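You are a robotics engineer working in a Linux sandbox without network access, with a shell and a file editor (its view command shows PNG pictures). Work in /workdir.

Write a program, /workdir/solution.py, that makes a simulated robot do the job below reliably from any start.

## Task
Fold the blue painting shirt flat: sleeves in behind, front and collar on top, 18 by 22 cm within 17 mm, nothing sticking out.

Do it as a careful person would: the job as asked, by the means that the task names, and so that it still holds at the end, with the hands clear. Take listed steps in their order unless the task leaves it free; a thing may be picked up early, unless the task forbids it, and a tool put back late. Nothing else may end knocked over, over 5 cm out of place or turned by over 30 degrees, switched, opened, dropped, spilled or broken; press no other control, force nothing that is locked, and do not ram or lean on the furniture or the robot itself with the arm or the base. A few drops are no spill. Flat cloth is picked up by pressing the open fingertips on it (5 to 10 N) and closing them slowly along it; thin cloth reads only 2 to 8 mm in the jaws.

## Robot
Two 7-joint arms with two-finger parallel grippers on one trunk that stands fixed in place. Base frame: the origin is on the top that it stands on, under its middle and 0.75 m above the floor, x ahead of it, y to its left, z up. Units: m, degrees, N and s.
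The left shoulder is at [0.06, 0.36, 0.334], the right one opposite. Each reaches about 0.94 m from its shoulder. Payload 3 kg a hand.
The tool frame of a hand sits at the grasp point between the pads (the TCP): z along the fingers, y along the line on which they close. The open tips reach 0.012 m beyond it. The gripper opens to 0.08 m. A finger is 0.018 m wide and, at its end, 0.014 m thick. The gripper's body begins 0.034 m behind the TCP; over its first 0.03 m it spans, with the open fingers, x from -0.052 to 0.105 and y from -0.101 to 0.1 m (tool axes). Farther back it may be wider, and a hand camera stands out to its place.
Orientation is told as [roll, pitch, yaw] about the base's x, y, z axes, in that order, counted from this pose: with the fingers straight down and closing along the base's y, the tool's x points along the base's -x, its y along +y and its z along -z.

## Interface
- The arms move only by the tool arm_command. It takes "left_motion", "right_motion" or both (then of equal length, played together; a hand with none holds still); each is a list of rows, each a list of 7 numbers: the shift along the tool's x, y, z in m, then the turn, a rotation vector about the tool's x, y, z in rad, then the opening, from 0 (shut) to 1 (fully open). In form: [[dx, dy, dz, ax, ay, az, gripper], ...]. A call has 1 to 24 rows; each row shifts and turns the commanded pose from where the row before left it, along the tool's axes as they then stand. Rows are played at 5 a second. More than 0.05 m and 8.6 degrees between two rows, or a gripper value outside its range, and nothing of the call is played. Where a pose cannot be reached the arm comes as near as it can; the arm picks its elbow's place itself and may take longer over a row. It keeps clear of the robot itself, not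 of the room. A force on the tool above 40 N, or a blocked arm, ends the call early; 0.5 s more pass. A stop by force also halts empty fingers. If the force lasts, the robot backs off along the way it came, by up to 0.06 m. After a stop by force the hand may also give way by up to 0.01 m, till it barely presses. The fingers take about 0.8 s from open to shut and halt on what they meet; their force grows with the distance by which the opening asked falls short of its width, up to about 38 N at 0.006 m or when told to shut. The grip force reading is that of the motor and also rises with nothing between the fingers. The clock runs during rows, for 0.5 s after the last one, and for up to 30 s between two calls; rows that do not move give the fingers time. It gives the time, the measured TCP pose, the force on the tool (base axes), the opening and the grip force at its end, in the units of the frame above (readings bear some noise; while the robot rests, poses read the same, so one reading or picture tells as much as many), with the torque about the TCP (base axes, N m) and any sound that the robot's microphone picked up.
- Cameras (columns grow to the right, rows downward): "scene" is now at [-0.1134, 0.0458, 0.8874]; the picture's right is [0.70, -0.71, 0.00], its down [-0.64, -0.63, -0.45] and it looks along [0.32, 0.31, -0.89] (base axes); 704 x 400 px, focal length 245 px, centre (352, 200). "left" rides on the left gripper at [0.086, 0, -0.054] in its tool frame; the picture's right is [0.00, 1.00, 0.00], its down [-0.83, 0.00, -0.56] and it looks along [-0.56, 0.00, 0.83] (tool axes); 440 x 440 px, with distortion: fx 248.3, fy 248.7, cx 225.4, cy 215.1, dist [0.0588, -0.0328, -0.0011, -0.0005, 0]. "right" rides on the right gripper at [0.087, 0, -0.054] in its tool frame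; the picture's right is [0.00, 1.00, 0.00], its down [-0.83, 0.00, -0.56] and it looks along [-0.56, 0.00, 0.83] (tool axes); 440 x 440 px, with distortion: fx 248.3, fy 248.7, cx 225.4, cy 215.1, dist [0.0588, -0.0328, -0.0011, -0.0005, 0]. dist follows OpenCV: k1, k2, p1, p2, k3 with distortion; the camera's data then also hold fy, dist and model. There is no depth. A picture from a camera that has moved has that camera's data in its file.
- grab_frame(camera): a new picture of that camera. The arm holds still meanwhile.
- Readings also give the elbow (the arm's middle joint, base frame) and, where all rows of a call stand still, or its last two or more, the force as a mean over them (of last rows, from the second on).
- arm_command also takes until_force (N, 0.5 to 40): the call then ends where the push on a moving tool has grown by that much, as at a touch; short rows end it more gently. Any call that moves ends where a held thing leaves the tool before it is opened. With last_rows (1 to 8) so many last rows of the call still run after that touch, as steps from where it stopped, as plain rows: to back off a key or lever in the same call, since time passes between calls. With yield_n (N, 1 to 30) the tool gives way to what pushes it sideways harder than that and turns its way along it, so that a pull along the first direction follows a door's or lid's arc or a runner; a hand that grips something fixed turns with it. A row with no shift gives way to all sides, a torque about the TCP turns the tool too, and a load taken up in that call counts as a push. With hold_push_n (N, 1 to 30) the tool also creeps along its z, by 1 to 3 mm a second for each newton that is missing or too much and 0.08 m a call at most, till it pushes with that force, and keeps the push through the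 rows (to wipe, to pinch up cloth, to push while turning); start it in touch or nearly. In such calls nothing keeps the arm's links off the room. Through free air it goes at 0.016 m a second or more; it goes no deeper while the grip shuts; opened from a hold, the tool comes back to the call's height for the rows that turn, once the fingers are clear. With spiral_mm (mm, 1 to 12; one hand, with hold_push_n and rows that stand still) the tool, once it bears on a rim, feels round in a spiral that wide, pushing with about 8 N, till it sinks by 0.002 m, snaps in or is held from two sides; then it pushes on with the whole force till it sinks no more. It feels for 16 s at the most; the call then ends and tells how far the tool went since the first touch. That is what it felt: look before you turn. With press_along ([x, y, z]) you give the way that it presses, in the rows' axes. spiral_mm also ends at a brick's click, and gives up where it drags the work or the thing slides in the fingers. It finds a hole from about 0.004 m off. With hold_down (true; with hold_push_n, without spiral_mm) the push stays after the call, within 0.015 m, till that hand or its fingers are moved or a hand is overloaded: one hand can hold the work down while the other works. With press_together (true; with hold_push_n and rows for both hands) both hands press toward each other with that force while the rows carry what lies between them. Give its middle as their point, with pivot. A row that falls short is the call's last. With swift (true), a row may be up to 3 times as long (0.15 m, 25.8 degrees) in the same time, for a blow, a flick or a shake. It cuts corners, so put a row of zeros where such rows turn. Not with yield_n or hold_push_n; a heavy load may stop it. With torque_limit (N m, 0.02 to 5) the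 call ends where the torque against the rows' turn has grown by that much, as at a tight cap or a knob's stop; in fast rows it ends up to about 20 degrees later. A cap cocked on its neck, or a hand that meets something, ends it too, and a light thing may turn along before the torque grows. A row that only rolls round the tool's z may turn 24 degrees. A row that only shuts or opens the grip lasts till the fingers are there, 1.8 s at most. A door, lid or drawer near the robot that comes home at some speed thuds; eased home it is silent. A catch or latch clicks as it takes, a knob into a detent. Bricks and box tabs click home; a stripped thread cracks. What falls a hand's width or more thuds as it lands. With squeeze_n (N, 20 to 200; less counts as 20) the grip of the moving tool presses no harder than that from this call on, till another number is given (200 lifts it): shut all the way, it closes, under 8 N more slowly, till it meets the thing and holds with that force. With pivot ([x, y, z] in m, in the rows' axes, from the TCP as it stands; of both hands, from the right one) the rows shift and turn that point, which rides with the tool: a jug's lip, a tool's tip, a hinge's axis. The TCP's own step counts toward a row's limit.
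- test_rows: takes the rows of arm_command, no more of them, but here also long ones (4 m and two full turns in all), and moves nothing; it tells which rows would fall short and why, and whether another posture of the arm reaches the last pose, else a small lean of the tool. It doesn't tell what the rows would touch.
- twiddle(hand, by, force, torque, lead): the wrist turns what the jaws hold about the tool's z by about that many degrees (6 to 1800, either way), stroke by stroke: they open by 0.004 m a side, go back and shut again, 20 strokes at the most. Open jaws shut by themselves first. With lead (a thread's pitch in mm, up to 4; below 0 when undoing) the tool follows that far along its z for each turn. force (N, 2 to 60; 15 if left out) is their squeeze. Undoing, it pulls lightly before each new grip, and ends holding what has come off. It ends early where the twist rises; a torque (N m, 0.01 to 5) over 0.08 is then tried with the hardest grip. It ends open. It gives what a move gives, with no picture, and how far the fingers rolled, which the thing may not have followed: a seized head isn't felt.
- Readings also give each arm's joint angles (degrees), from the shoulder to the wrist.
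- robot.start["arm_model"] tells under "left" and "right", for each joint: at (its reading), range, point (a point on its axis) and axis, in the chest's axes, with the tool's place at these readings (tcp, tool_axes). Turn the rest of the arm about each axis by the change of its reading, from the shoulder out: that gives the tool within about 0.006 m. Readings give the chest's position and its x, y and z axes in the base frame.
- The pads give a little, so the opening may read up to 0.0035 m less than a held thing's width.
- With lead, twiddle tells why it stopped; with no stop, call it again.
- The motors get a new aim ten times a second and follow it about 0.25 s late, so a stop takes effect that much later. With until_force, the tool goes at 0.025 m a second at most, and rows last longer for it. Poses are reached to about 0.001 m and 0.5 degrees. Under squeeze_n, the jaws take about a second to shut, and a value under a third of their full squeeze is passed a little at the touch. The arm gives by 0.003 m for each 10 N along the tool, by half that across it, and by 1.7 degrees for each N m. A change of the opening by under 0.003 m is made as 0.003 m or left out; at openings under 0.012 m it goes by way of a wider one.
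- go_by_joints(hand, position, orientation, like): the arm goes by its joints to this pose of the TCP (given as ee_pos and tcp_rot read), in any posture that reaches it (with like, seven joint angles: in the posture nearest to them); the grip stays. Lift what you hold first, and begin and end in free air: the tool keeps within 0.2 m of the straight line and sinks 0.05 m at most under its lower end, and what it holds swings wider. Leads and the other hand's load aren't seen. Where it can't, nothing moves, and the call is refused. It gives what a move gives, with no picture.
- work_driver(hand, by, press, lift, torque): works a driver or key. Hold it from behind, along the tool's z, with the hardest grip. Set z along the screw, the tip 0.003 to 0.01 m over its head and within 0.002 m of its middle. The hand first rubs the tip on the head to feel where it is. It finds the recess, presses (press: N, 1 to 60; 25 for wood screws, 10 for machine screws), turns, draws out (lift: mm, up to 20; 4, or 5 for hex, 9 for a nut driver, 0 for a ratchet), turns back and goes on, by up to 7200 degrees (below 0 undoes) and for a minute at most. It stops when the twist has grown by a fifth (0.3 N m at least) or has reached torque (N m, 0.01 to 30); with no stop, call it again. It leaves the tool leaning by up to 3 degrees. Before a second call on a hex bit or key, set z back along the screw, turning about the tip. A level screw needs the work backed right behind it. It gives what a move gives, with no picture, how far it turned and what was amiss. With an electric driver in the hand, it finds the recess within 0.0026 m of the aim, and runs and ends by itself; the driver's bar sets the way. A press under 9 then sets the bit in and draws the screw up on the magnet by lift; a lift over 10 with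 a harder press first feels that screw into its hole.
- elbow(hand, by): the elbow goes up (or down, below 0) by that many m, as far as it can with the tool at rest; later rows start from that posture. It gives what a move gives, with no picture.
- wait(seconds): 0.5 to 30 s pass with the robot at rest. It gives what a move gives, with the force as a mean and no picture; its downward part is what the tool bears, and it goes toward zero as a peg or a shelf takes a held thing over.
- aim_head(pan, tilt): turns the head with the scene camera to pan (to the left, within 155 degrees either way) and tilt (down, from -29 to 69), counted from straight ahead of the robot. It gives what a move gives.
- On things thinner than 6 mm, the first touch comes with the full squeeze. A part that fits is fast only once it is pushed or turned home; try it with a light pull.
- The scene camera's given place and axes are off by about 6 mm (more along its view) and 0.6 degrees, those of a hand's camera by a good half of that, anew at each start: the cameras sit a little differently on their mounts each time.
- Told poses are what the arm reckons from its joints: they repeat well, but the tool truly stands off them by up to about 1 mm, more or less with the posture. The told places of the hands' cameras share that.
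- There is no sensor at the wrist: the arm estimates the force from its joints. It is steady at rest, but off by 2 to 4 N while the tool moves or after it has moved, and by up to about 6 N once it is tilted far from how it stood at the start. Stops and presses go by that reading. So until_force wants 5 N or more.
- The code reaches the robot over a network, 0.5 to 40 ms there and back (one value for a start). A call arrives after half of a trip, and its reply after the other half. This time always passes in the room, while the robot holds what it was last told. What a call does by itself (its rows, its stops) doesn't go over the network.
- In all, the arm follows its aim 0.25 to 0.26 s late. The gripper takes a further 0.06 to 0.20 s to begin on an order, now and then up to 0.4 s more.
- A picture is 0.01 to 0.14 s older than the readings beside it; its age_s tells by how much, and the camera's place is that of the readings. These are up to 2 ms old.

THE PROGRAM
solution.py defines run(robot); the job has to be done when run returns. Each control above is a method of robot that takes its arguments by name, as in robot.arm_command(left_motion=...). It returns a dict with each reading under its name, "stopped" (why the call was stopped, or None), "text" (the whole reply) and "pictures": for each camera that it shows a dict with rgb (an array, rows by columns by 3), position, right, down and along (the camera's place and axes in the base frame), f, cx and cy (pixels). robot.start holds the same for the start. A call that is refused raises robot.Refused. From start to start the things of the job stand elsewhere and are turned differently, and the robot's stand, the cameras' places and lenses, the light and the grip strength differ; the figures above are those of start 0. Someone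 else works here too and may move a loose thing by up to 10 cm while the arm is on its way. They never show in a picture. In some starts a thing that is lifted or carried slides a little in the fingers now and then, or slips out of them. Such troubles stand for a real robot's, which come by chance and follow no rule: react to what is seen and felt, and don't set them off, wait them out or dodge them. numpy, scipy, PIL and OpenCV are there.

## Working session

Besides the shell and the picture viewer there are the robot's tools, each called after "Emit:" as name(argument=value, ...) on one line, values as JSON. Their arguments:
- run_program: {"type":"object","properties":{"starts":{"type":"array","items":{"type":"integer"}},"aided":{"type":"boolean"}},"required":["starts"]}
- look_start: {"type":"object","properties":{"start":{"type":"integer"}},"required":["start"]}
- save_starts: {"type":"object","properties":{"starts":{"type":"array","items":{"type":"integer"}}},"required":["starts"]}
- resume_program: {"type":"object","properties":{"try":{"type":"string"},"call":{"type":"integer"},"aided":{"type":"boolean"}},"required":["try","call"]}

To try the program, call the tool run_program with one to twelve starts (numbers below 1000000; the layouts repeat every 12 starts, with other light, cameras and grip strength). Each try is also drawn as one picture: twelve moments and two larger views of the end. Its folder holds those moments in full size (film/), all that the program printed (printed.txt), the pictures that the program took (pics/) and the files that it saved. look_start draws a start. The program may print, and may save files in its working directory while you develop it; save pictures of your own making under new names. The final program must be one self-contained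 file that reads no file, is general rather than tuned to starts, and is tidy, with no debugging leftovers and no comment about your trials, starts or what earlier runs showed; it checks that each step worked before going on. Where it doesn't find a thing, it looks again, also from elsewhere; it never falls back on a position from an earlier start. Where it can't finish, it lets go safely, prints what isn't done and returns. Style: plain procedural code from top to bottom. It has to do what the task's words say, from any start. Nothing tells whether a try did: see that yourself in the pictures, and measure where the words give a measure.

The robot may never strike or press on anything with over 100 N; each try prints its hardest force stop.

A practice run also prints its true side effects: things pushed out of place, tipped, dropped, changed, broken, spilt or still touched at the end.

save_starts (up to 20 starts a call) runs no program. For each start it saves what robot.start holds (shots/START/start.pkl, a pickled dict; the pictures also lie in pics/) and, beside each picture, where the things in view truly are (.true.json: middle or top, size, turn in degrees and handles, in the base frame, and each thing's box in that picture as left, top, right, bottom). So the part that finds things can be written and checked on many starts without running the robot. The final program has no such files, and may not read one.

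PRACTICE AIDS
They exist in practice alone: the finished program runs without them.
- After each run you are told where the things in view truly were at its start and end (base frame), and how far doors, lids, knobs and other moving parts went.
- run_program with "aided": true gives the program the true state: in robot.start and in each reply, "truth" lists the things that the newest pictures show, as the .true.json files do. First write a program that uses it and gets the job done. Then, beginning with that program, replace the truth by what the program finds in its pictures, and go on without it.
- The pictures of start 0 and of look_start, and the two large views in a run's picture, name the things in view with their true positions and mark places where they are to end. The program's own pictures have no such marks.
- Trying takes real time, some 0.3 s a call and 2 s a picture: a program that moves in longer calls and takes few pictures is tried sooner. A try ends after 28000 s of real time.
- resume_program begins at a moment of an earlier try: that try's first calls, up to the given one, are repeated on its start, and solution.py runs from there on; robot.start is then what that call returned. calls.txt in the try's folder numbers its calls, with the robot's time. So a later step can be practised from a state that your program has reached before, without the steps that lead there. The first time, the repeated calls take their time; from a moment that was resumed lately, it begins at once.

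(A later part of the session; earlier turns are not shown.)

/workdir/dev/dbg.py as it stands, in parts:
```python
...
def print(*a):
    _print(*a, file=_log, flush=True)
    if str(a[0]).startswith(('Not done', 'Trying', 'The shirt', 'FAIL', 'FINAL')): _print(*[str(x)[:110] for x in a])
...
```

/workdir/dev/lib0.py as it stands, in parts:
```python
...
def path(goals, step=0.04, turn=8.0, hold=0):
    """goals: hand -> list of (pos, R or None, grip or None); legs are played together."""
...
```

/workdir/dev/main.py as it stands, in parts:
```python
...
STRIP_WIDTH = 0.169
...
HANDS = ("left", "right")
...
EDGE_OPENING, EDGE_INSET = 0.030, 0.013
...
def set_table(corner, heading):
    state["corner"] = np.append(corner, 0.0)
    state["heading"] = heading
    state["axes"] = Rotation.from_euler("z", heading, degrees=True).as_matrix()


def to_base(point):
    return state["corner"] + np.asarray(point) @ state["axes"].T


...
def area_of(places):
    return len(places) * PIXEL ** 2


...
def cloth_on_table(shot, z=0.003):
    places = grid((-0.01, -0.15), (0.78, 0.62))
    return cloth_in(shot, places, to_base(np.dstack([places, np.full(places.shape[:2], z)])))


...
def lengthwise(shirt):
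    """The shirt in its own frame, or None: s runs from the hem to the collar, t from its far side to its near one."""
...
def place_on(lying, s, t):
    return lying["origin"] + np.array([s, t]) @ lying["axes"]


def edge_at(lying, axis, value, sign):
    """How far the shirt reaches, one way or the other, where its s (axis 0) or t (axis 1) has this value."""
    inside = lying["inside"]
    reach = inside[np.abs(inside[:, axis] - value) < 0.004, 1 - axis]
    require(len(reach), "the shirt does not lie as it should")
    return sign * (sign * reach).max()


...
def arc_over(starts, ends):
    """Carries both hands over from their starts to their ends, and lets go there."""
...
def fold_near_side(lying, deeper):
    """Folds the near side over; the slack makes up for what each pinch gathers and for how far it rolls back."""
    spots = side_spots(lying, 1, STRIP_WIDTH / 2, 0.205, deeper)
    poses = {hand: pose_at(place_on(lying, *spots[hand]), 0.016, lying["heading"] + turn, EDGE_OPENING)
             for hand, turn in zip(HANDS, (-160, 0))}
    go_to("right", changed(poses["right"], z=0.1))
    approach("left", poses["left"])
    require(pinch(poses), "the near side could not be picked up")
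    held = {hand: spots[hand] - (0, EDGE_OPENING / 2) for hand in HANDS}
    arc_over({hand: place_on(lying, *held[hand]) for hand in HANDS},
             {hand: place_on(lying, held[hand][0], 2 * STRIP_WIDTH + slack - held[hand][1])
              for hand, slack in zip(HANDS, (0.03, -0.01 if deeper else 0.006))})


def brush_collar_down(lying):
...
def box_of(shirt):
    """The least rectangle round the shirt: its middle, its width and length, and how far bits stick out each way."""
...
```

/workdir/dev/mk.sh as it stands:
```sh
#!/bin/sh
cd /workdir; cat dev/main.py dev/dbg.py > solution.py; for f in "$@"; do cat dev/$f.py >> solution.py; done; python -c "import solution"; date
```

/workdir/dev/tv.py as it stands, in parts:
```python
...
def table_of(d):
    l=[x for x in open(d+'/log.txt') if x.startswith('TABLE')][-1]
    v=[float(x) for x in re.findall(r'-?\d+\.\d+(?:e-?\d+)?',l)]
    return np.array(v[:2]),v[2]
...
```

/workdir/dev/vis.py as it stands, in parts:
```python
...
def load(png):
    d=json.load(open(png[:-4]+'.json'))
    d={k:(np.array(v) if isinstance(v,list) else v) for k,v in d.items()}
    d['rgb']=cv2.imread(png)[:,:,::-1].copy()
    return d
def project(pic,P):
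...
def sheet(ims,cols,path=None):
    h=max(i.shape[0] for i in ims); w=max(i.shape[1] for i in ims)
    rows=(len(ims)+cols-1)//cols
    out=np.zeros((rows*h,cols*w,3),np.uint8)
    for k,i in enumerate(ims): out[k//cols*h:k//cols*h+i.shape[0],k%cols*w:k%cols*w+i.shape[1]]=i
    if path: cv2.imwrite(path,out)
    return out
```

View /workdir/pics/m1.png

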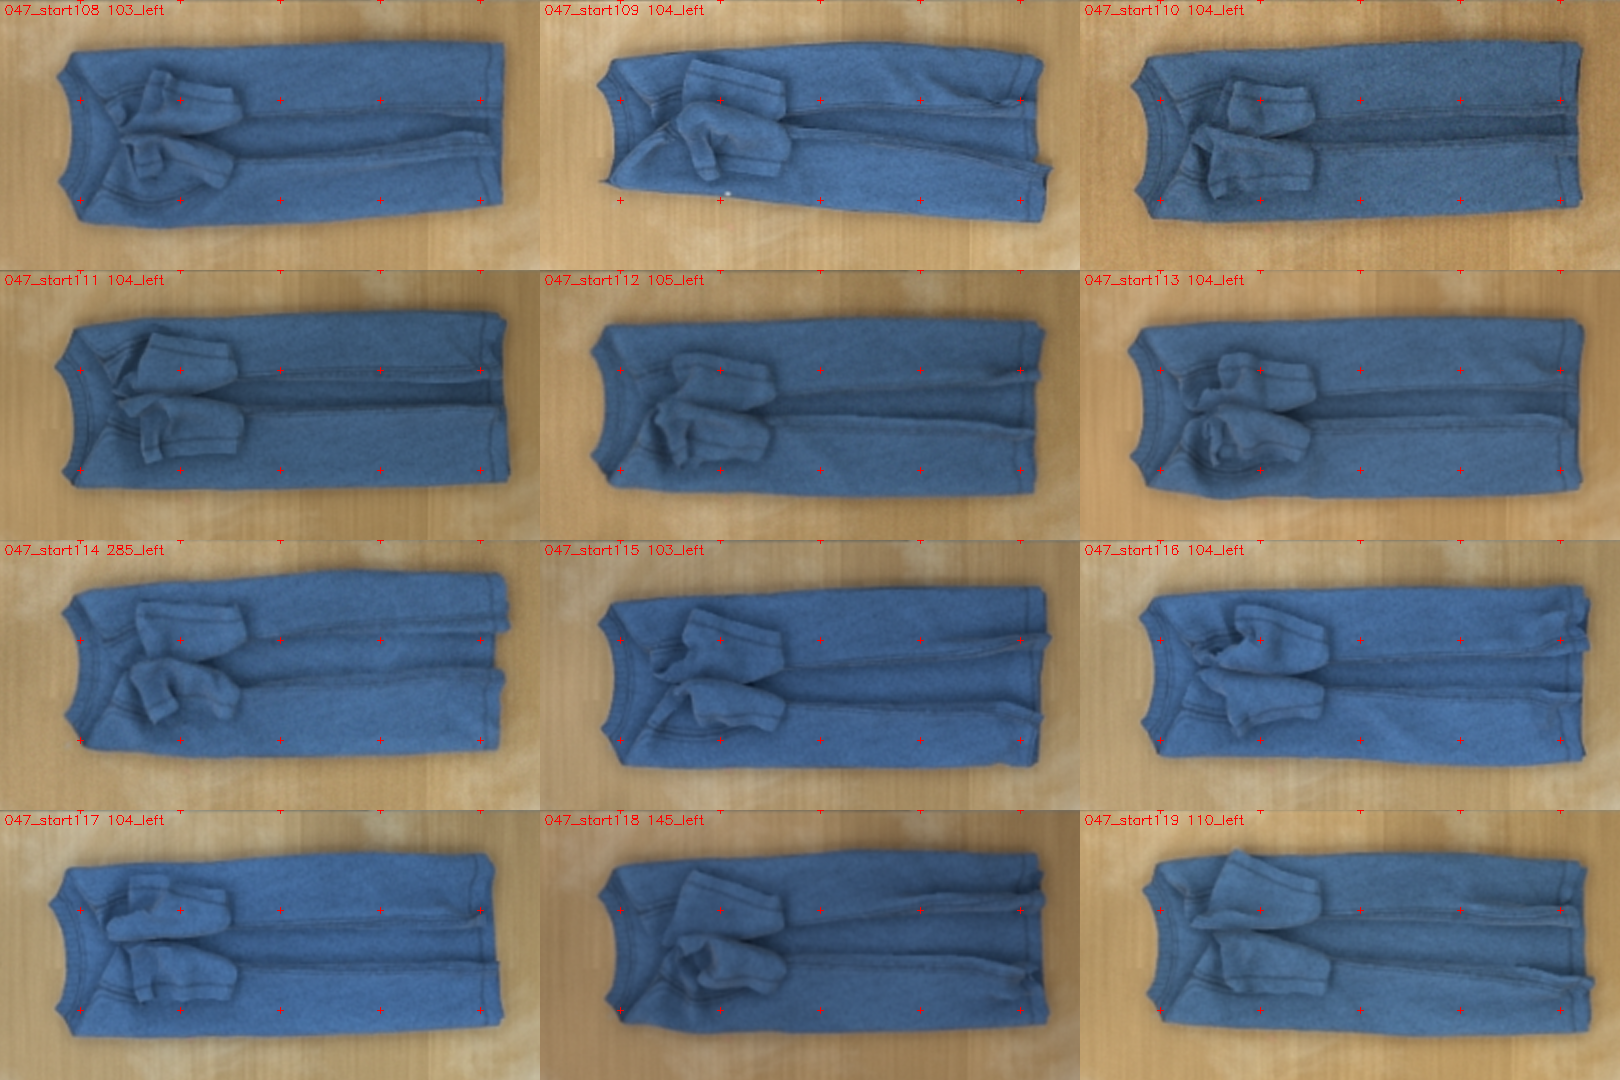

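```bash
cd /workdir && for s in 109 111; do echo == $s; sed -n '/^STAGE 1 -> 1/,/^STAGE 3 -> 3/p' runs/047_start$s/log.txt | cut -c1-200; done; python dev/tv.py 047 left -4:-3 3 0.0011 0.04,0.58,-0.02,0.40
```

```text
== 109
STAGE 1 -> 1 area 0.1379 {'origin': [0.093, 0.054], 'heading': -0.787, 'width': 0.317, 'length': 0.432}
127.5/563 swing | l 0.440 0.041 0.150 -1 F[-1  0  1] w30.2 g0 J[ 21  -8   8 160   2  28] e0.77 
130.8/565 swing | r 0.220 0.068 0.150 -1 F[-1  2  0] w29.7 g0 J[ 33  22   5 117  -3  41] e0.27 
132.3/567 n=5  | l 0.450 0.042 0.029 -1 F[0 0 1] w30.2 g0 J[ 22  17   4 158 -14   5] e0.65 | r 0.111 0.068 0.030 -1 F[-1  1  0] w29.7 g0 J[ 26  40   2 109  -3  31] e0.21 
133.9/576 n=4 until_force | l 0.449 0.041 0.015 -1 F[-1  1  2] w30.2 g0 J[ 22  20   3 157 -14   2] e0.63 | r 0.111 0.068 0.015 -1 F[-1  1  0] w29.7 g0 J[ 26  42   2 109  -3  30] e0.21 
142.1/625 n=11 hold_push_n | l 0.449 0.041 0.015 -1 F[0 0 4] w4.0 g13 J[ 23  20   2 158 -14   2] e0.63 | r 0.112 0.068 0.015 -1 F[-1  0  6] w4.0 g11 J[ 26  42   2 109  -3  29] e0.21 
144.2/643 n=7  | l 0.445 -0.037 0.021 -0 F[-2 -1 -2] w4.0 g13 J[  9  21   6 152 -14   8] e0.65 | r 0.106 -0.013 0.021 -0 F[ 0  1 -1] w3.7 g10 J[27 52  2 88 -2 41] e0.21 
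146.4/660 n=8  | l 0.445 0.098 0.028 -0 F[0 1 0] w4.0 g13 J[ 26  17   6 159 -20   4] e0.64 | r 0.106 0.075 0.029 -0 F[-1  2  0] w3.7 g10 J[ 25  39   2 111  -2  30] e0.21 
148.1/671 n=4  | l 0.446 0.099 0.098 -0 F[ 0 -1 -2] w30.0 g0 J[ 14   1  23 163   0  17] e0.72 | r 0.106 0.076 0.099 -0 F[ 0  1 -1] w29.7 g0 J[ 25  31   2 113  -1  37] e0.22 
149.5/672 n=4  | r 0.219 0.075 0.151 -0 F[-1  2 -1] w29.7 g0 J[ 34  21   4 119  -2  40] e0.27 
152.8/675 swing | r 0.220 0.463 0.450 90 F[ 0  0 -1] w29.7 g0 J[ 20 -65   2 150   2  95] e0.41 
153.9/676 n=3  | l 0.440 0.098 0.150 -0 F[ 0  2 -1] w30.0 g0 J[ 16 -10  23 162   8  28] e0.77 
156.3/678 swing | l 0.340 0.029 0.387 90 F[-1  0 -1] w30.0 g0 J[ 29  -6 -10 118  29  84] e0.76 
STAGE 2 -> 2 area 0.1096 {'origin': [0.081, 0.046], 'heading': -4.106, 'width': 0.246, 'length': 0.437}
159.7/681 swing | r 0.220 0.250 0.150 -4 F[0 1 0] w29.7 g0 J[ 26  -2   8 153   0  29] e0.29 
160.8/682 n=3  | r 0.114 0.269 0.100 -4 F[-2  0 -1] w29.7 g0 J[ 18   8   2 150   0  22] e0.24 
166.2/687 swing | l 0.441 0.311 0.149 -164 F[0 0 0] w30.0 g0 J[ 57  -4  13 156   2  28] e0.76 
167.4/689 n=3  | l 0.441 0.310 0.031 -164 F[-1 -1 -1] w30.0 g0 J[ 59  19   6 153 -14   8] e0.63 | r 0.114 0.269 0.031 -4 F[-1  2  1] w29.7 g0 J[ 19  21   1 148  -2  11] e0.22 
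168.9/700 n=4 until_force | l 0.442 0.311 0.015 -164 F[-1  2  2] w30.0 g0 J[ 61  22   4 152 -16   6] e0.62 | r 0.115 0.269 0.015 -4 F[-1  1  2] w29.7 g0 J[ 19  24   0 147  -2   9] e0.21 
176.7/748 n=11 hold_push_n | l 0.441 0.311 0.015 -164 F[-3  2 10] w3.5 g9 J[ 60  22   5 153 -16   5] e0.62 | r 0.114 0.268 0.015 -4 F[1 2 8] w3.2 g10 J[ 19  24   1 147  -1   8] e0.21 
180.0/769 n=14  | l 0.429 0.115 0.027 -164 F[-1  1  2] w3.5 g8 J[ 33  18   4 157 -11   5] e0.63 | r 0.108 0.180 0.026 -4 F[-2  1  0] w3.2 g9 J[ 23  29   1 132  -1  19] e0.21 
186.2/805 n=4  | l 0.429 0.115 0.097 -164 F[-1  0 -2] w29.5 g0 J[ 30   3  10 160  -1  17] e0.71 | r 0.109 0.180 0.097 -4 F[ 0  1 -2] w30.2 g0 J[ 23  19   1 134  -1  27] e0.23 
187.8/807 n=4  | r 0.220 0.181 0.150 -4 F[0 1 0] w30.2 g0 J[ 31   7   5 140  -1  33] e0.28 
191.1/808 swing | r 0.220 0.463 0.450 90 F[ 0  1 -1] w30.2 g0 J[ 20 -65   2 150   2  95] e0.41 
192.2/809 n=3  | l 0.429 0.116 0.151 -164 F[ 0  0 -2] w29.5 g0 J[ 30  -8  10 160   3  28] e0.77 
198.3/813 swing | l 0.340 0.029 0.387 90 F[ 0  0 -2] w29.5 g0 J[ 29  -6 -10 118  30  84] e0.76 
BOX [0.1705 0.455 ] [0.0019 0.0141] pale 0.0021
STAGE 3 -> 3 area 0.0675 {'origin': [0.08, 0.052], 'heading': -3.275, 'width': 0.168, 'length': 0.439}
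== 111
STAGE 1 -> 1 area 0.1480 {'origin': [0.092, 0.053], 'heading': 0.134, 'width': 0.324, 'length': 0.445}
129.0/540 swing | l 0.440 0.029 0.151 0 F[-2  0  1] w29.9 g0 J[ 22  -8  12 160   4  28] e0.77 
132.2/542 swing | r 0.220 0.066 0.150 -0 F[0 0 0] w30.3 g0 J[ 31  16   6 127  -3  37] e0.27 
133.9/546 n=5  | l 0.454 0.029 0.029 0 F[ 0 -1 -1] w29.9 g0 J[ 26  17   3 160 -14   4] e0.65 | r 0.111 0.068 0.030 0 F[ 0  0 -1] w30.3 g0 J[ 23  35   2 119  -3  26] e0.21 
135.5/554 n=4 until_force | l 0.453 0.029 0.015 -0 F[-1  1  4] w29.9 g0 J[ 28  20   2 158 -15   2] e0.63 | r 0.110 0.067 0.015 0 F[-1 -1  2] w30.3 g0 J[ 24  37   2 118  -3  25] e0.21 
144.4/605 n=11 hold_push_n | l 0.453 0.029 0.015 -0 F[-2  1  7] w1.4 g42 J[ 28  20   2 159 -15   1] e0.63 | r 0.110 0.066 0.015 0 F[-1 -2  6] w3.4 g8 J[ 24  37   2 118  -3  25] e0.21 
146.3/618 n=7  | l 0.450 -0.057 0.023 -0 F[ 0 -2  0] w1.4 g42 J[ 12  20   5 154 -16   6] e0.65 | r 0.106 -0.016 0.021 0 F[-1 -1 -2] w3.4 g8 J[26 46  2 99 -2 35] e0.21 
149.5/637 n=13  | l 0.450 0.118 0.029 -0 F[ 1  1 -1] w1.4 g42 J[ 33  17   7 159 -28   5] e0.64 | r 0.106 0.078 0.029 0 F[-1  0  0] w3.4 g7 J[ 23  34   2 121  -2  25] e0.21 
151.0/645 n=4  | l 0.450 0.118 0.098 -0 F[-1  0 -1] w30.6 g0 J[ 18   0  29 163  -1  16] e0.73 | r 0.106 0.078 0.098 -0 F[ 0 -1 -1] w30.3 g0 J[ 23  25   2 123  -1  32] e0.23 
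152.5/646 n=4  | r 0.220 0.079 0.150 -0 F[ 0 -1  0] w30.3 g0 J[ 32  15   5 129  -2  36] e0.27 
155.8/649 swing | r 0.220 0.416 0.450 90 F[ 0  0 -1] w30.3 g0 J[ 19 -65   2 150   2  95] e0.41 
156.9/650 n=3  | l 0.440 0.118 0.150 -0 F[1 1 1] w30.6 g0 J[ 21 -10  28 161  11  28] e0.78 
159.2/651 swing | l 0.340 0.029 0.387 90 F[-1  0 -1] w30.6 g0 J[ 36  -8 -12 122  30  81] e0.78 
STAGE 2 -> 2 area 0.1166 {'origin': [0.083, 0.03], 'heading': 1.32, 'width': 0.255, 'length': 0.443}
162.4/654 swing | r 0.220 0.250 0.149 1 F[0 0 2] w30.3 g0 J[ 26  -9   7 161   2  28] e0.30 
163.5/655 n=3  | r 0.096 0.270 0.101 1 F[ 0  0 -1] w30.3 g0 J[ 16   4  -2 156   1  19] e0.25 
168.7/659 swing | l 0.431 0.328 0.150 -159 F[0 0 1] w30.6 g0 J[ 60   1  16 149  -1  30] e0.73 
169.8/661 n=3  | l 0.430 0.328 0.030 -159 F[-1 -2  2] w30.6 g0 J[ 63  22   9 146 -16  12] e0.63 | r 0.096 0.270 0.030 1 F[-1  0  0] w30.3 g0 J[ 15  19  -1 154   3   8] e0.21 
171.4/669 n=4 until_force | l 0.431 0.327 0.015 -158 F[0 0 1] w26.5 g0 J[ 65  25   7 145 -18  10] e0.62 | r 0.096 0.269 0.015 1 F[-1  2  3] w30.3 g0 J[ 15  22   0 153   3   6] e0.20 
179.7/718 n=11 hold_push_n | l 0.430 0.328 0.015 -159 F[-1 -1  7] w4.1 g11 J[ 64  25   7 145 -18  10] e0.62 | r 0.095 0.269 0.015 1 F[ 0 -1  7] w3.4 g8 J[ 15  22   0 153   3   5] e0.20 
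183.0/739 n=14  | l 0.436 0.131 0.027 -159 F[ 1 -2  0] w3.7 g11 J[ 41  18   5 157 -15   5] e0.63 | r 0.099 0.151 0.026 1 F[-1  0  0] w3.4 g7 J[ 22  28  -1 134   2  18] e0.21 
184.8/751 n=4  | l 0.437 0.132 0.096 -159 F[1 0 0] w29.9 g0 J[ 35   2  14 161  -2  17] e0.71 | r 0.099 0.151 0.096 1 F[0 1 0] w30.3 g0 J[ 23  17  -1 136   2  26] e0.23 
186.9/752 n=4  | r 0.220 0.151 0.149 1 F[-1  0  0] w30.3 g0 J[ 33   5   2 143  -1  31] e0.28 
190.0/754 swing | r 0.219 0.416 0.450 90 F[ 0 -1 -1] w30.3 g0 J[ 19 -65   2 150   2  95] e0.41 
191.2/755 n=3  | l 0.436 0.132 0.150 -159 F[ 0 -1  1] w29.9 g0 J[ 36  -9  15 161   5  28] e0.78 
197.0/758 swing | l 0.340 0.029 0.388 90 F[ 0  1 -1] w29.9 g0 J[ 36  -8 -12 122  30  81] e0.78 
BOX [0.1761 0.4501] [0.0015 0.01  ] pale 0.0018
STAGE 3 -> 3 area 0.0748 {'origin': [0.078, 0.04], 'heading': 0.954, 'width': 0.174, 'length': 0.446}
12
```

View /workdir/pics/m1.png

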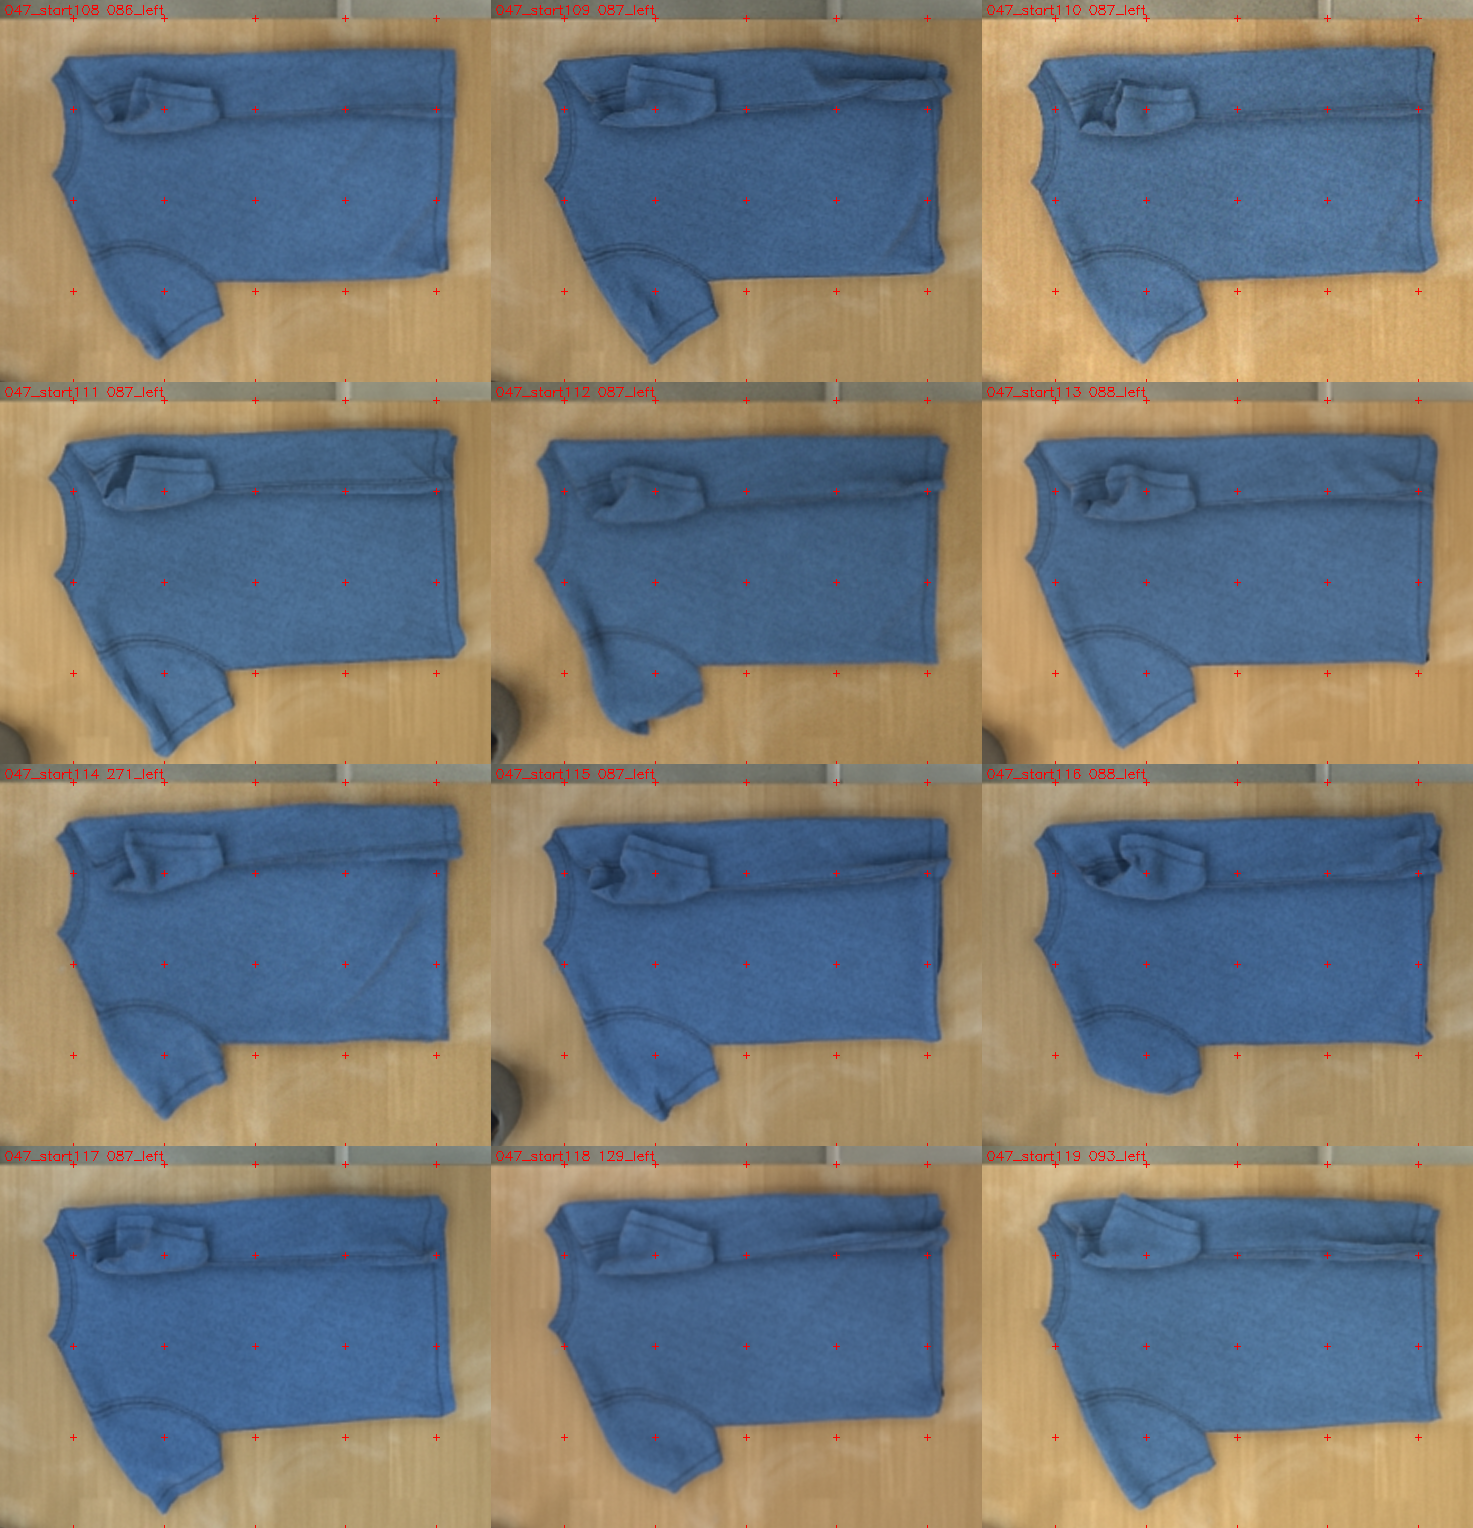

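```bash
cd /workdir && cat dev/vis.py | head -30; cat > dev/taper.py <<'EOF'
import sys,glob,re,pickle; sys.path.insert(0,'/workdir/dev')
import numpy as np
import main as M
from vis import load
from tv import table_of
rows=[]
for r in sys.argv[1].split(','):
  for d in sorted(glob.glob(f'/workdir/runs/{r}_*')):
    try: M.set_table(*table_of(d))
    except Exception: continue
    fs=sorted([f for f in glob.glob(d+'/pics/*_left.png') if not f.split('/')[-1].startswith('000')],key=lambda f:int(f.split('/')[-1].split('_')[0]))
    prev=None
    for f in fs:
        shot=load(f)
        if shot['position'][2]<0.4: continue
        try:
            sh=M.cloth_on_table(shot); l=sh and M.lengthwise(sh)
        except RuntimeError: l=None
        if l and prev and 0.14<l['width']<0.21 and abs(l['length']-0.44)<0.03:
            e=lambda L,s,g:M.edge_at(L,0,s,g)
            rows.append((d.split('/')[-1],prev,l))
            print('%-14s h%5.1f far@.025 %5.1f @.35 %5.1f @.39 %5.1f | strip'%(d.split('/')[-1],prev['heading'],*[1000*e(prev,s,-1) for s in (0.025,0.35,0.39)]),[round(1000*(e(l,s,1)-e(l,s,-1))) for s in (0.03,0.12,0.22,0.3,0.39)],flush=True)
        prev=l if l and 0.228<l['width']<0.272 and abs(l['length']-0.44)<0.03 else None
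pickle.dump(rows,open('/tmp/taper.pkl','wb'))
EOF
python dev/taper.py 036,037,038,047
```

```text
import numpy as np, cv2, json, pickle
def load(png):
    d=json.load(open(png[:-4]+'.json'))
    d={k:(np.array(v) if isinstance(v,list) else v) for k,v in d.items()}
    d['rgb']=cv2.imread(png)[:,:,::-1].copy()
    return d
def project(pic,P):
    P=np.asarray(P,float); d=P-pic['position']
    z=d@pic['along']; zz=np.maximum(z,1e-3); x=d@pic['right']/zz; y=d@pic['down']/zz
    if 'dist' in pic:
        k1,k2,p1,p2,k3=pic['dist']; r2=np.minimum(x*x+y*y,2.2); s=1+k1*r2+k2*r2*r2+k3*r2**3
        x,y=x*s+2*p1*x*y+p2*(r2+2*x*x), y*s+p1*(r2+2*y*y)+2*p2*x*y
    uv=np.stack([pic['cx']+pic['f']*x,pic['cy']+pic.get('fy',pic['f'])*y],-1)
    uv[z<1e-3]=-1e4
    return uv
def top(pic,x0=-0.2,x1=0.8,y0=-0.5,y1=0.5,res=0.002,z=0.0,grid=True):
    xs=np.arange(x1,x0,-res); ys=np.arange(y1,y0,-res)
    X,Y=np.meshgrid(xs,ys,indexing='ij')
    uv=project(pic,np.stack([X,Y,np.full_like(X,z)],-1)).astype(np.float32)
    im=cv2.remap(pic['rgb'],uv[...,0],uv[...,1],cv2.INTER_CUBIC)[:,:,::-1].copy()
    if grid:
        for x in np.arange(np.ceil(x0*10),x1*10)/10:
            for y in np.arange(np.ceil(y0*10),y1*10)/10:
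                cv2.drawMarker(im,(int(round((y1-y)/res)),int(round((x1-x)/res))),(0,0,255),cv2.MARKER_CROSS,10 if abs(x)+abs(y)<1e-6 else 4,1)
    return im
def sheet(ims,cols,path=None):
    h=max(i.shape[0] for i in ims); w=max(i.shape[1] for i in ims)
    rows=(len(ims)+cols-1)//cols
    out=np.zeros((rows*h,cols*w,3),np.uint8)
    for k,i in enumerate(ims): out[k//cols*h:k//cols*h+i.shape[0],k%cols*w:k%cols*w+i.shape[1]]=i
036_start33    h  1.6 far@.025  -0.3 @.35   4.9 @.39  12.8 | strip [171, 176, 175, 166, 162]
036_start48    h  1.2 far@.025   2.0 @.35   1.3 @.39   1.5 | strip [171, 173, 173, 166, 165]
036_start49    h  0.7 far@.025   4.9 @.35   1.1 @.39   4.6 | strip [170, 179, 177, 176, 167]
036_start50    h -1.3 far@.025   0.0 @.35   8.3 @.39  11.2 | strip [181, 178, 174, 164, 156]
036_start51    h -1.3 far@.025   1.5 @.35   7.0 @.39  10.9 | strip [180, 183, 181, 172, 165]
036_start53    h  0.8 far@.025   2.6 @.35  -1.8 @.39   0.7 | strip [151, 168, 178, 177, 174]
036_start54    h -2.2 far@.025   2.6 @.35   9.8 @.39  16.3 | strip [189, 195, 192, 184, 176]
036_start55    h  0.0 far@.025   0.0 @.35   6.0 @.39   8.0 | strip [179, 181, 175, 167, 159]
036_start56    h  1.3 far@.025   4.0 @.35   0.6 @.39   3.7 | strip [166, 173, 172, 170, 160]
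036_start58    h -0.7 far@.025   2.2 @.35   6.0 @.39   9.4 | strip [175, 180, 180, 174, 168]
036_start64    h  0.2 far@.025   3.2 @.35   7.2 @.39  12.1 | strip [166, 174, 171, 166, 160]
037_start65    h -0.7 far@.025   3.4 @.35   5.2 @.39   8.7 | strip [169, 175, 173, 168, 165]
037_start66    h -0.4 far@.025   0.0 @.35   4.0 @.39   6.3 | strip [179, 184, 180, 176, 169]
037_start67    h  0.6 far@.025   0.2 @.35  -0.5 @.39   0.1 | strip [173, 179, 178, 176, 171]
037_start68    h  0.7 far@.025   0.6 @.35   0.7 @.39   6.2 | strip [172, 176, 176, 173, 168]
037_start69    h  2.3 far@.025   2.0 @.35  -0.8 @.39  -1.6 | strip [171, 177, 178, 178, 176]
037_start70    h  1.7 far@.025   1.0 @.35   1.2 @.39   5.0 | strip [170, 176, 174, 166, 162]
037_start71    h -1.3 far@.025   0.3 @.35   9.9 @.39  12.8 | strip [175, 180, 183, 176, 162]
037_start72    h  4.0 far@.025   2.2 @.35  -4.5 @.39  -4.9 | strip [168, 175, 175, 172, 167]
037_start73    h -0.2 far@.025   0.8 @.35   1.9 @.39   5.1 | strip [175, 180, 181, 179, 170]
037_start74    h -0.1 far@.025   2.6 @.35   3.4 @.39   7.5 | strip [172, 176, 175, 168, 160]
037_start75    h -0.6 far@.025   2.6 @.35   8.9 @.39  13.3 | strip [164, 177, 174, 168, 162]
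037_start76    h  0.9 far@.025   0.8 @.35   4.9 @.39   7.3 | strip [167, 169, 167, 165, 158]
038_start77    h -0.0 far@.025   4.0 @.35   7.0 @.39   9.0 | strip [172, 179, 179, 173, 164]
038_start77    h  2.1 far@.025   2.0 @.35   9.9 @.39  11.5 | strip [181, 185, 182, 177, 171]
038_start78    h  1.8 far@.025   4.6 @.35   1.6 @.39   3.4 | strip [167, 178, 177, 174, 172]
038_start79    h -0.4 far@.025   1.9 @.35   6.4 @.39   9.7 | strip [164, 176, 175, 167, 160]
038_start79    h  0.0 far@.025   1.0 @.35   6.0 @.39   6.0 | strip [178, 182, 176, 171, 165]
038_start81    h -0.9 far@.025   2.6 @.35   8.5 @.39  12.1 | strip [174, 181, 178, 168, 153]
038_start83    h  2.3 far@.025   4.0 @.35   3.9 @.39   6.3 | strip [170, 177, 180, 175, 172]
038_start84    h  0.1 far@.025   2.3 @.35   2.7 @.39   2.7 | strip [171, 177, 178, 173, 168]
038_start85    h  1.3 far@.025   2.0 @.35  -1.1 @.39  -0.0 | strip [173, 174, 169, 162, 157]
038_start86    h -2.4 far@.025   1.2 @.35   4.1 @.39  17.6 | strip [165, 172, 169, 158, 148]
038_start86    h  0.4 far@.025   2.3 @.35   3.1 @.39   4.9 | strip [167, 173, 178, 176, 173]
038_start87    h -0.5 far@.025   0.7 @.35   8.4 @.39  11.7 | strip [170, 173, 172, 165, 155]
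038_start88    h -2.9 far@.025   0.7 @.35   7.2 @.39  20.3 | strip [181, 183, 179, 171, 155]
047_start108   h  1.4 far@.025   1.2 @.35  -0.6 @.39   0.5 | strip [165, 174, 178, 177, 174]
047_start109   h -4.1 far@.025   2.2 @.35  19.5 @.39  25.4 | strip [167, 169, 162, 147, 135]
047_start110   h  2.2 far@.025   3.3 @.35  -2.1 @.39  -0.6 | strip [165, 173, 172, 169, 166]
047_start111   h  1.3 far@.025   1.2 @.35  -0.3 @.39   3.0 | strip [171, 175, 174, 170, 164]
047_start112   h  0.0 far@.025   0.0 @.35   4.0 @.39   4.0 | strip [173, 178, 176, 170, 163]
047_start113   h  0.0 far@.025   1.0 @.35   3.0 @.39   4.0 | strip [173, 179, 179, 174, 169]
047_start114   h  2.3 far@.025   2.7 @.35   2.4 @.39   3.0 | strip [167, 175, 175, 175, 173]
047_start114   h  0.1 far@.025   1.0 @.35  10.7 @.39  13.7 | strip [177, 183, 181, 176, 162]
047_start115   h  0.6 far@.025   1.5 @.35   4.3 @.39   5.9 | strip [178, 180, 177, 171, 167]
047_start116   h -0.0 far@.025  -4.0 @.35   4.0 @.39   7.0 | strip [177, 176, 170, 166, 163]
047_start117   h  0.6 far@.025   1.5 @.35   6.4 @.39   9.1 | strip [173, 180, 179, 173, 170]
047_start118   h -0.6 far@.025  -0.8 @.35   7.8 @.39  10.3 | strip [172, 179, 180, 173, 162]
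047_start119   h -1.6 far@.025   0.7 @.35   0.7 @.39   7.8 | strip [172, 181, 179, 173, 167]
```

```bash
cd /workdir && python - <<'EOF'
import sys,pickle; sys.path.insert(0,'dev')
import numpy as np, main as M
rows=pickle.load(open('/tmp/taper.pkl','rb'))
e=lambda L,s,g:M.edge_at(L,0,s,g)
d=np.array([e(p,0.39,-1) for _,p,l in rows])
for s in (0.03,0.12,0.22,0.3,0.39):
    w=np.array([e(l,s,1)-e(l,s,-1) for _,p,l in rows]); k=np.polyfit(d,w,1)
    print(s,np.round(k,3),'sd %.4f -> %.4f'%(w.std(),(w-np.polyval(k,d)).std()),'mean %.4f'%w.mean())
w=np.array([M.box_of(l)[1][0] for _,p,l in rows]); print('box',np.polyfit(d,w,1),w.mean(),w.std(),d.mean())
EOF
sed -n '/^STAGE 3 -> 3/,/^STAGE 4/p' runs/047_start114/log.txt | head -16 | cut -c1-200; ls runs/047_start114/pics/*left.png | xargs -n1 basename | tr '\n' ' '; python dev/tv.py 047_start114 left 5:11 3 0.0011 0.04,0.58,-0.02,0.40
```

```text
0.03 [0.326 0.169] sd 0.0061 -> 0.0058 mean 0.1719
0.12 [0.207 0.176] sd 0.0046 -> 0.0045 mean 0.1776
0.22 [-0.006  0.176] sd 0.0047 -> 0.0047 mean 0.1763
0.3 [-0.392  0.174] sd 0.0060 -> 0.0055 mean 0.1710
0.39 [-0.809  0.17 ] sd 0.0075 -> 0.0059 mean 0.1644
box [0.15441043 0.17840211] 0.17955177857912435 0.004587752247491169 0.007445566968655647
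STAGE 3 -> 3 area 0.0755 {'origin': [0.082, 0.039], 'heading': 0.575, 'width': 0.175, 'length': 0.442}
204.0/838 swing | l 0.311 -0.017 0.150 -89 F[ 1 -1  2] w29.9 g0 J[ 14  14  12 131  -5  36] e0.67 
206.5/840 swing | r 0.439 0.250 0.150 91 F[1 0 0] w29.9 g0 J[ 54   0   9 150   0  30] e0.33 
209.6/843 n=6  | l 0.491 0.064 0.032 -89 F[-1  0  0] w27.1 g0 J[-24  22  35 156 -88  10] e0.71 | r 0.487 0.208 0.032 91 F[ 1  1 -1] w26.8 g0 J[ 64  26   2 136 -16  20] e0.38 
211.2/852 n=5 until_force | l 0.490 0.064 0.017 -89 F[1 1 3] w27.1 g0 J[-23  26  33 154 -94  11] e0.70 | r 0.486 0.207 0.018 91 F[ 0  0 -1] w26.8 g0 J[ 64  28   1 136 -17  18] e0.38 
219.9/915 n=11 hold_push_n | l 0.490 0.063 0.016 -90 F[-1  0  6] w1.8 g38 J[-22  27  33 154 -93  11] e0.70 | r 0.486 0.207 0.017 91 F[0 0 7] w5.1 g6 J[ 64  28   1 135 -17  18] e0.38 
224.8/957 n=22  | l 0.127 0.055 0.032 -90 F[-2  1  0] w1.8 g38 J[  4  60  41  87 -48  51] e0.55 | r 0.130 0.201 0.030 90 F[2 1 0] w2.9 g38 J[ 18  27   4 136  -8  17] e0.22 
226.6/972 n=4  | l 0.128 0.055 0.101 -90 F[-1  0  0] w29.7 g0 J[  1  54  45  90 -44  56] e0.57 | r 0.129 0.201 0.100 90 F[ 2  0 -1] w29.7 g0 J[ 16  16   7 138  -5  26] e0.24 
230.7/987 n=18  | l 0.135 0.055 0.100 -90 F[-1  0  0] w79.9 g0 J[  4  56  44  83 -40  67] e0.55 | r 0.135 0.201 0.101 90 F[ 0  1 -1] w80.1 g0 J[  9  17  14 136   7  31] e0.23 
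232.2/988 n=4  | l 0.221 0.001 0.150 -90 F[ 0 -1  1] w79.9 g0 J[-18  38  53 111 -40  51] e0.65 | r 0.220 0.250 0.150 90 F[ 2  0 -1] w80.1 g0 J[ 16  -1  17 152   0  29] e0.30 
234.7/990 swing | r 0.220 0.465 0.450 90 F[ 1 -2 -2] w80.1 g0 J[ 18 -64   2 150   2  94] e0.43 
238.6/993 swing | l 0.340 0.029 0.387 90 F[-2 -1 -1] w79.9 g0 J[ 22  -4  -3 116  30  85] e0.76 
240.4/995 swing | l 0.229 0.059 0.327 90 F[-2 -1 -1] w79.9 g0 J[ -1  16  30 103  26  75] e0.68 
BOX [0.1924 0.2136] [0.013  0.0044] pale 0.0086
STAGE 4 -> 0 area 0.0304 None
STAGE 3 -> 3 area 0.0754 {'origin': [0.08, 0.033], 'heading': -0.499, 'width': 0.182, 'length': 0.436}
000_left.png 005_left.png 009_left.png 013_left.png 049_left.png 071_left.png 088_left.png 105_left.png 120_left.png 122_left.png 125_left.png 133_left.png 136_left.png 144_left.png 147_left.png 155_left.png 158_left.png 189_left.png 193_left.png 240_left.png 257_left.png 271_left.png 285_left.png 298_left.png 300_left.png 6
```

View /workdir/pics/m1.png

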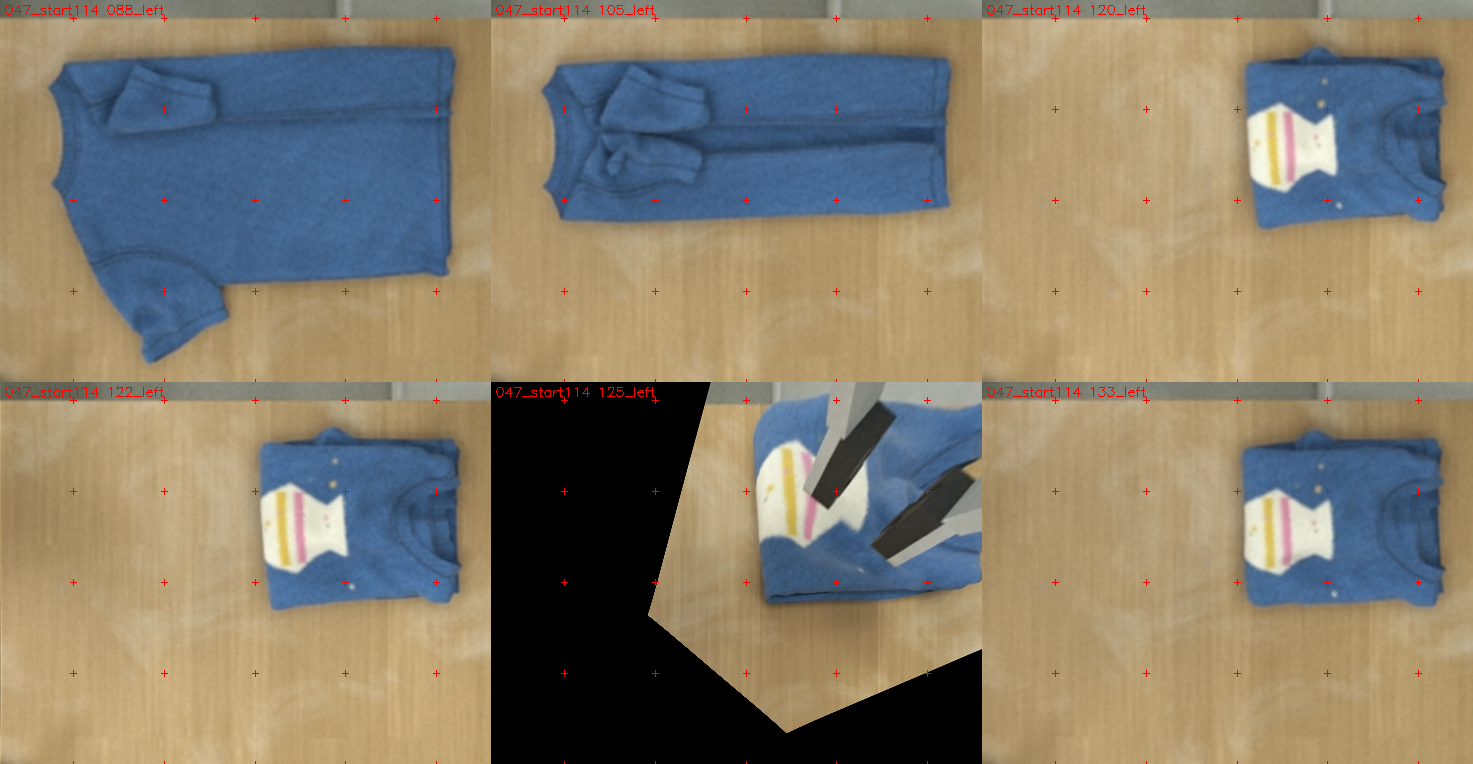

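```bash
cd /workdir && cp dev/main.py dev/main_047.py && python - <<'EOF'
p='dev/main.py'
s=open(p).read()
def rep(a,b):
    global s
    assert s.count(a)==1,(s.count(a),a)
    s=s.replace(a,b)
rep('''    held = {hand: spots[hand] - (0, EDGE_OPENING / 2) for hand in HANDS}
    arc_over({hand: place_on(lying, *held[hand]) for hand in HANDS},
             {hand: place_on(lying, held[hand][0], 2 * STRIP_WIDTH + slack - held[hand][1])
              for hand, slack in zip(HANDS, (0.03, -0.01 if deeper else 0.006))})
''','''    held = {hand: spots[hand] - (0, EDGE_OPENING / 2) for hand in HANDS}
    # At the shoulder the new crease keeps its distance from the far one, which may be bowed.
    slack = {"left": 0.02 + 1.5 * edge_at(lying, 0, 0.39, -1), "right": -0.01 if deeper else 0.006}
    arc_over({hand: place_on(lying, *held[hand]) for hand in HANDS},
             {hand: place_on(lying, held[hand][0], 2 * STRIP_WIDTH + slack[hand] - held[hand][1]) for hand in HANDS})
''')
open(p,'w').write(s)
EOF
cp dev/main.py solution.py && python -c "import solution" && awk 'length>120' solution.py | wc -l; python -m pyflakes solution.py 2>&1 | head; md5sum solution.py
cat > dev/fin.py <<'EOF'
"""fin.py RUN -> the last left picture of each try, rectified about the bundle, with its measures"""
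import sys,glob; sys.path.insert(0,'/workdir/dev')
import numpy as np, cv2, main as M
from vis import load, project, sheet
ims=[]
for r in sys.argv[1].split(','):
  for d in sorted(glob.glob(f'/workdir/runs/{r}_*')):
    f=max(glob.glob(d+'/pics/*_left.png'),key=lambda f:int(f.split('/')[-1].split('_')[0]))
    pic=load(f); M.set_table(np.array([0.85,-0.11]),135.0)
    sh=M.cloth_on_table(pic,0.012); mid,size,proud=M.box_of(sh)
    us=mid[0]+np.arange(0.16,-0.16,-0.0008); vs=mid[1]+np.arange(-0.135,0.135,0.0008)
    VV,UU=np.meshgrid(vs,us,indexing='ij')
    uv=project(pic,M.to_base(np.dstack([UU,VV,np.full(UU.shape,0.012)]))).astype(np.float32)
    im=cv2.remap(pic['rgb'],uv[...,0],uv[...,1],cv2.INTER_CUBIC)[:,:,::-1].copy()
    t='%s %.0f x %.0f proud %.0f'%(d.split('start')[-1],*(1000*size),1000*max(proud))
    print(t,'fill %.2f'%(M.area_of(sh['inside'])/size.prod())); cv2.putText(im,t,(4,16),0,0.55,(0,0,255),1); ims.append(im)
sheet(ims,4,'/workdir/pics/m1.png')
EOF
```

```text
0
python3.13: No module named pyflakes
1b9048e7cdea50724a0855b818301605  solution.py
```

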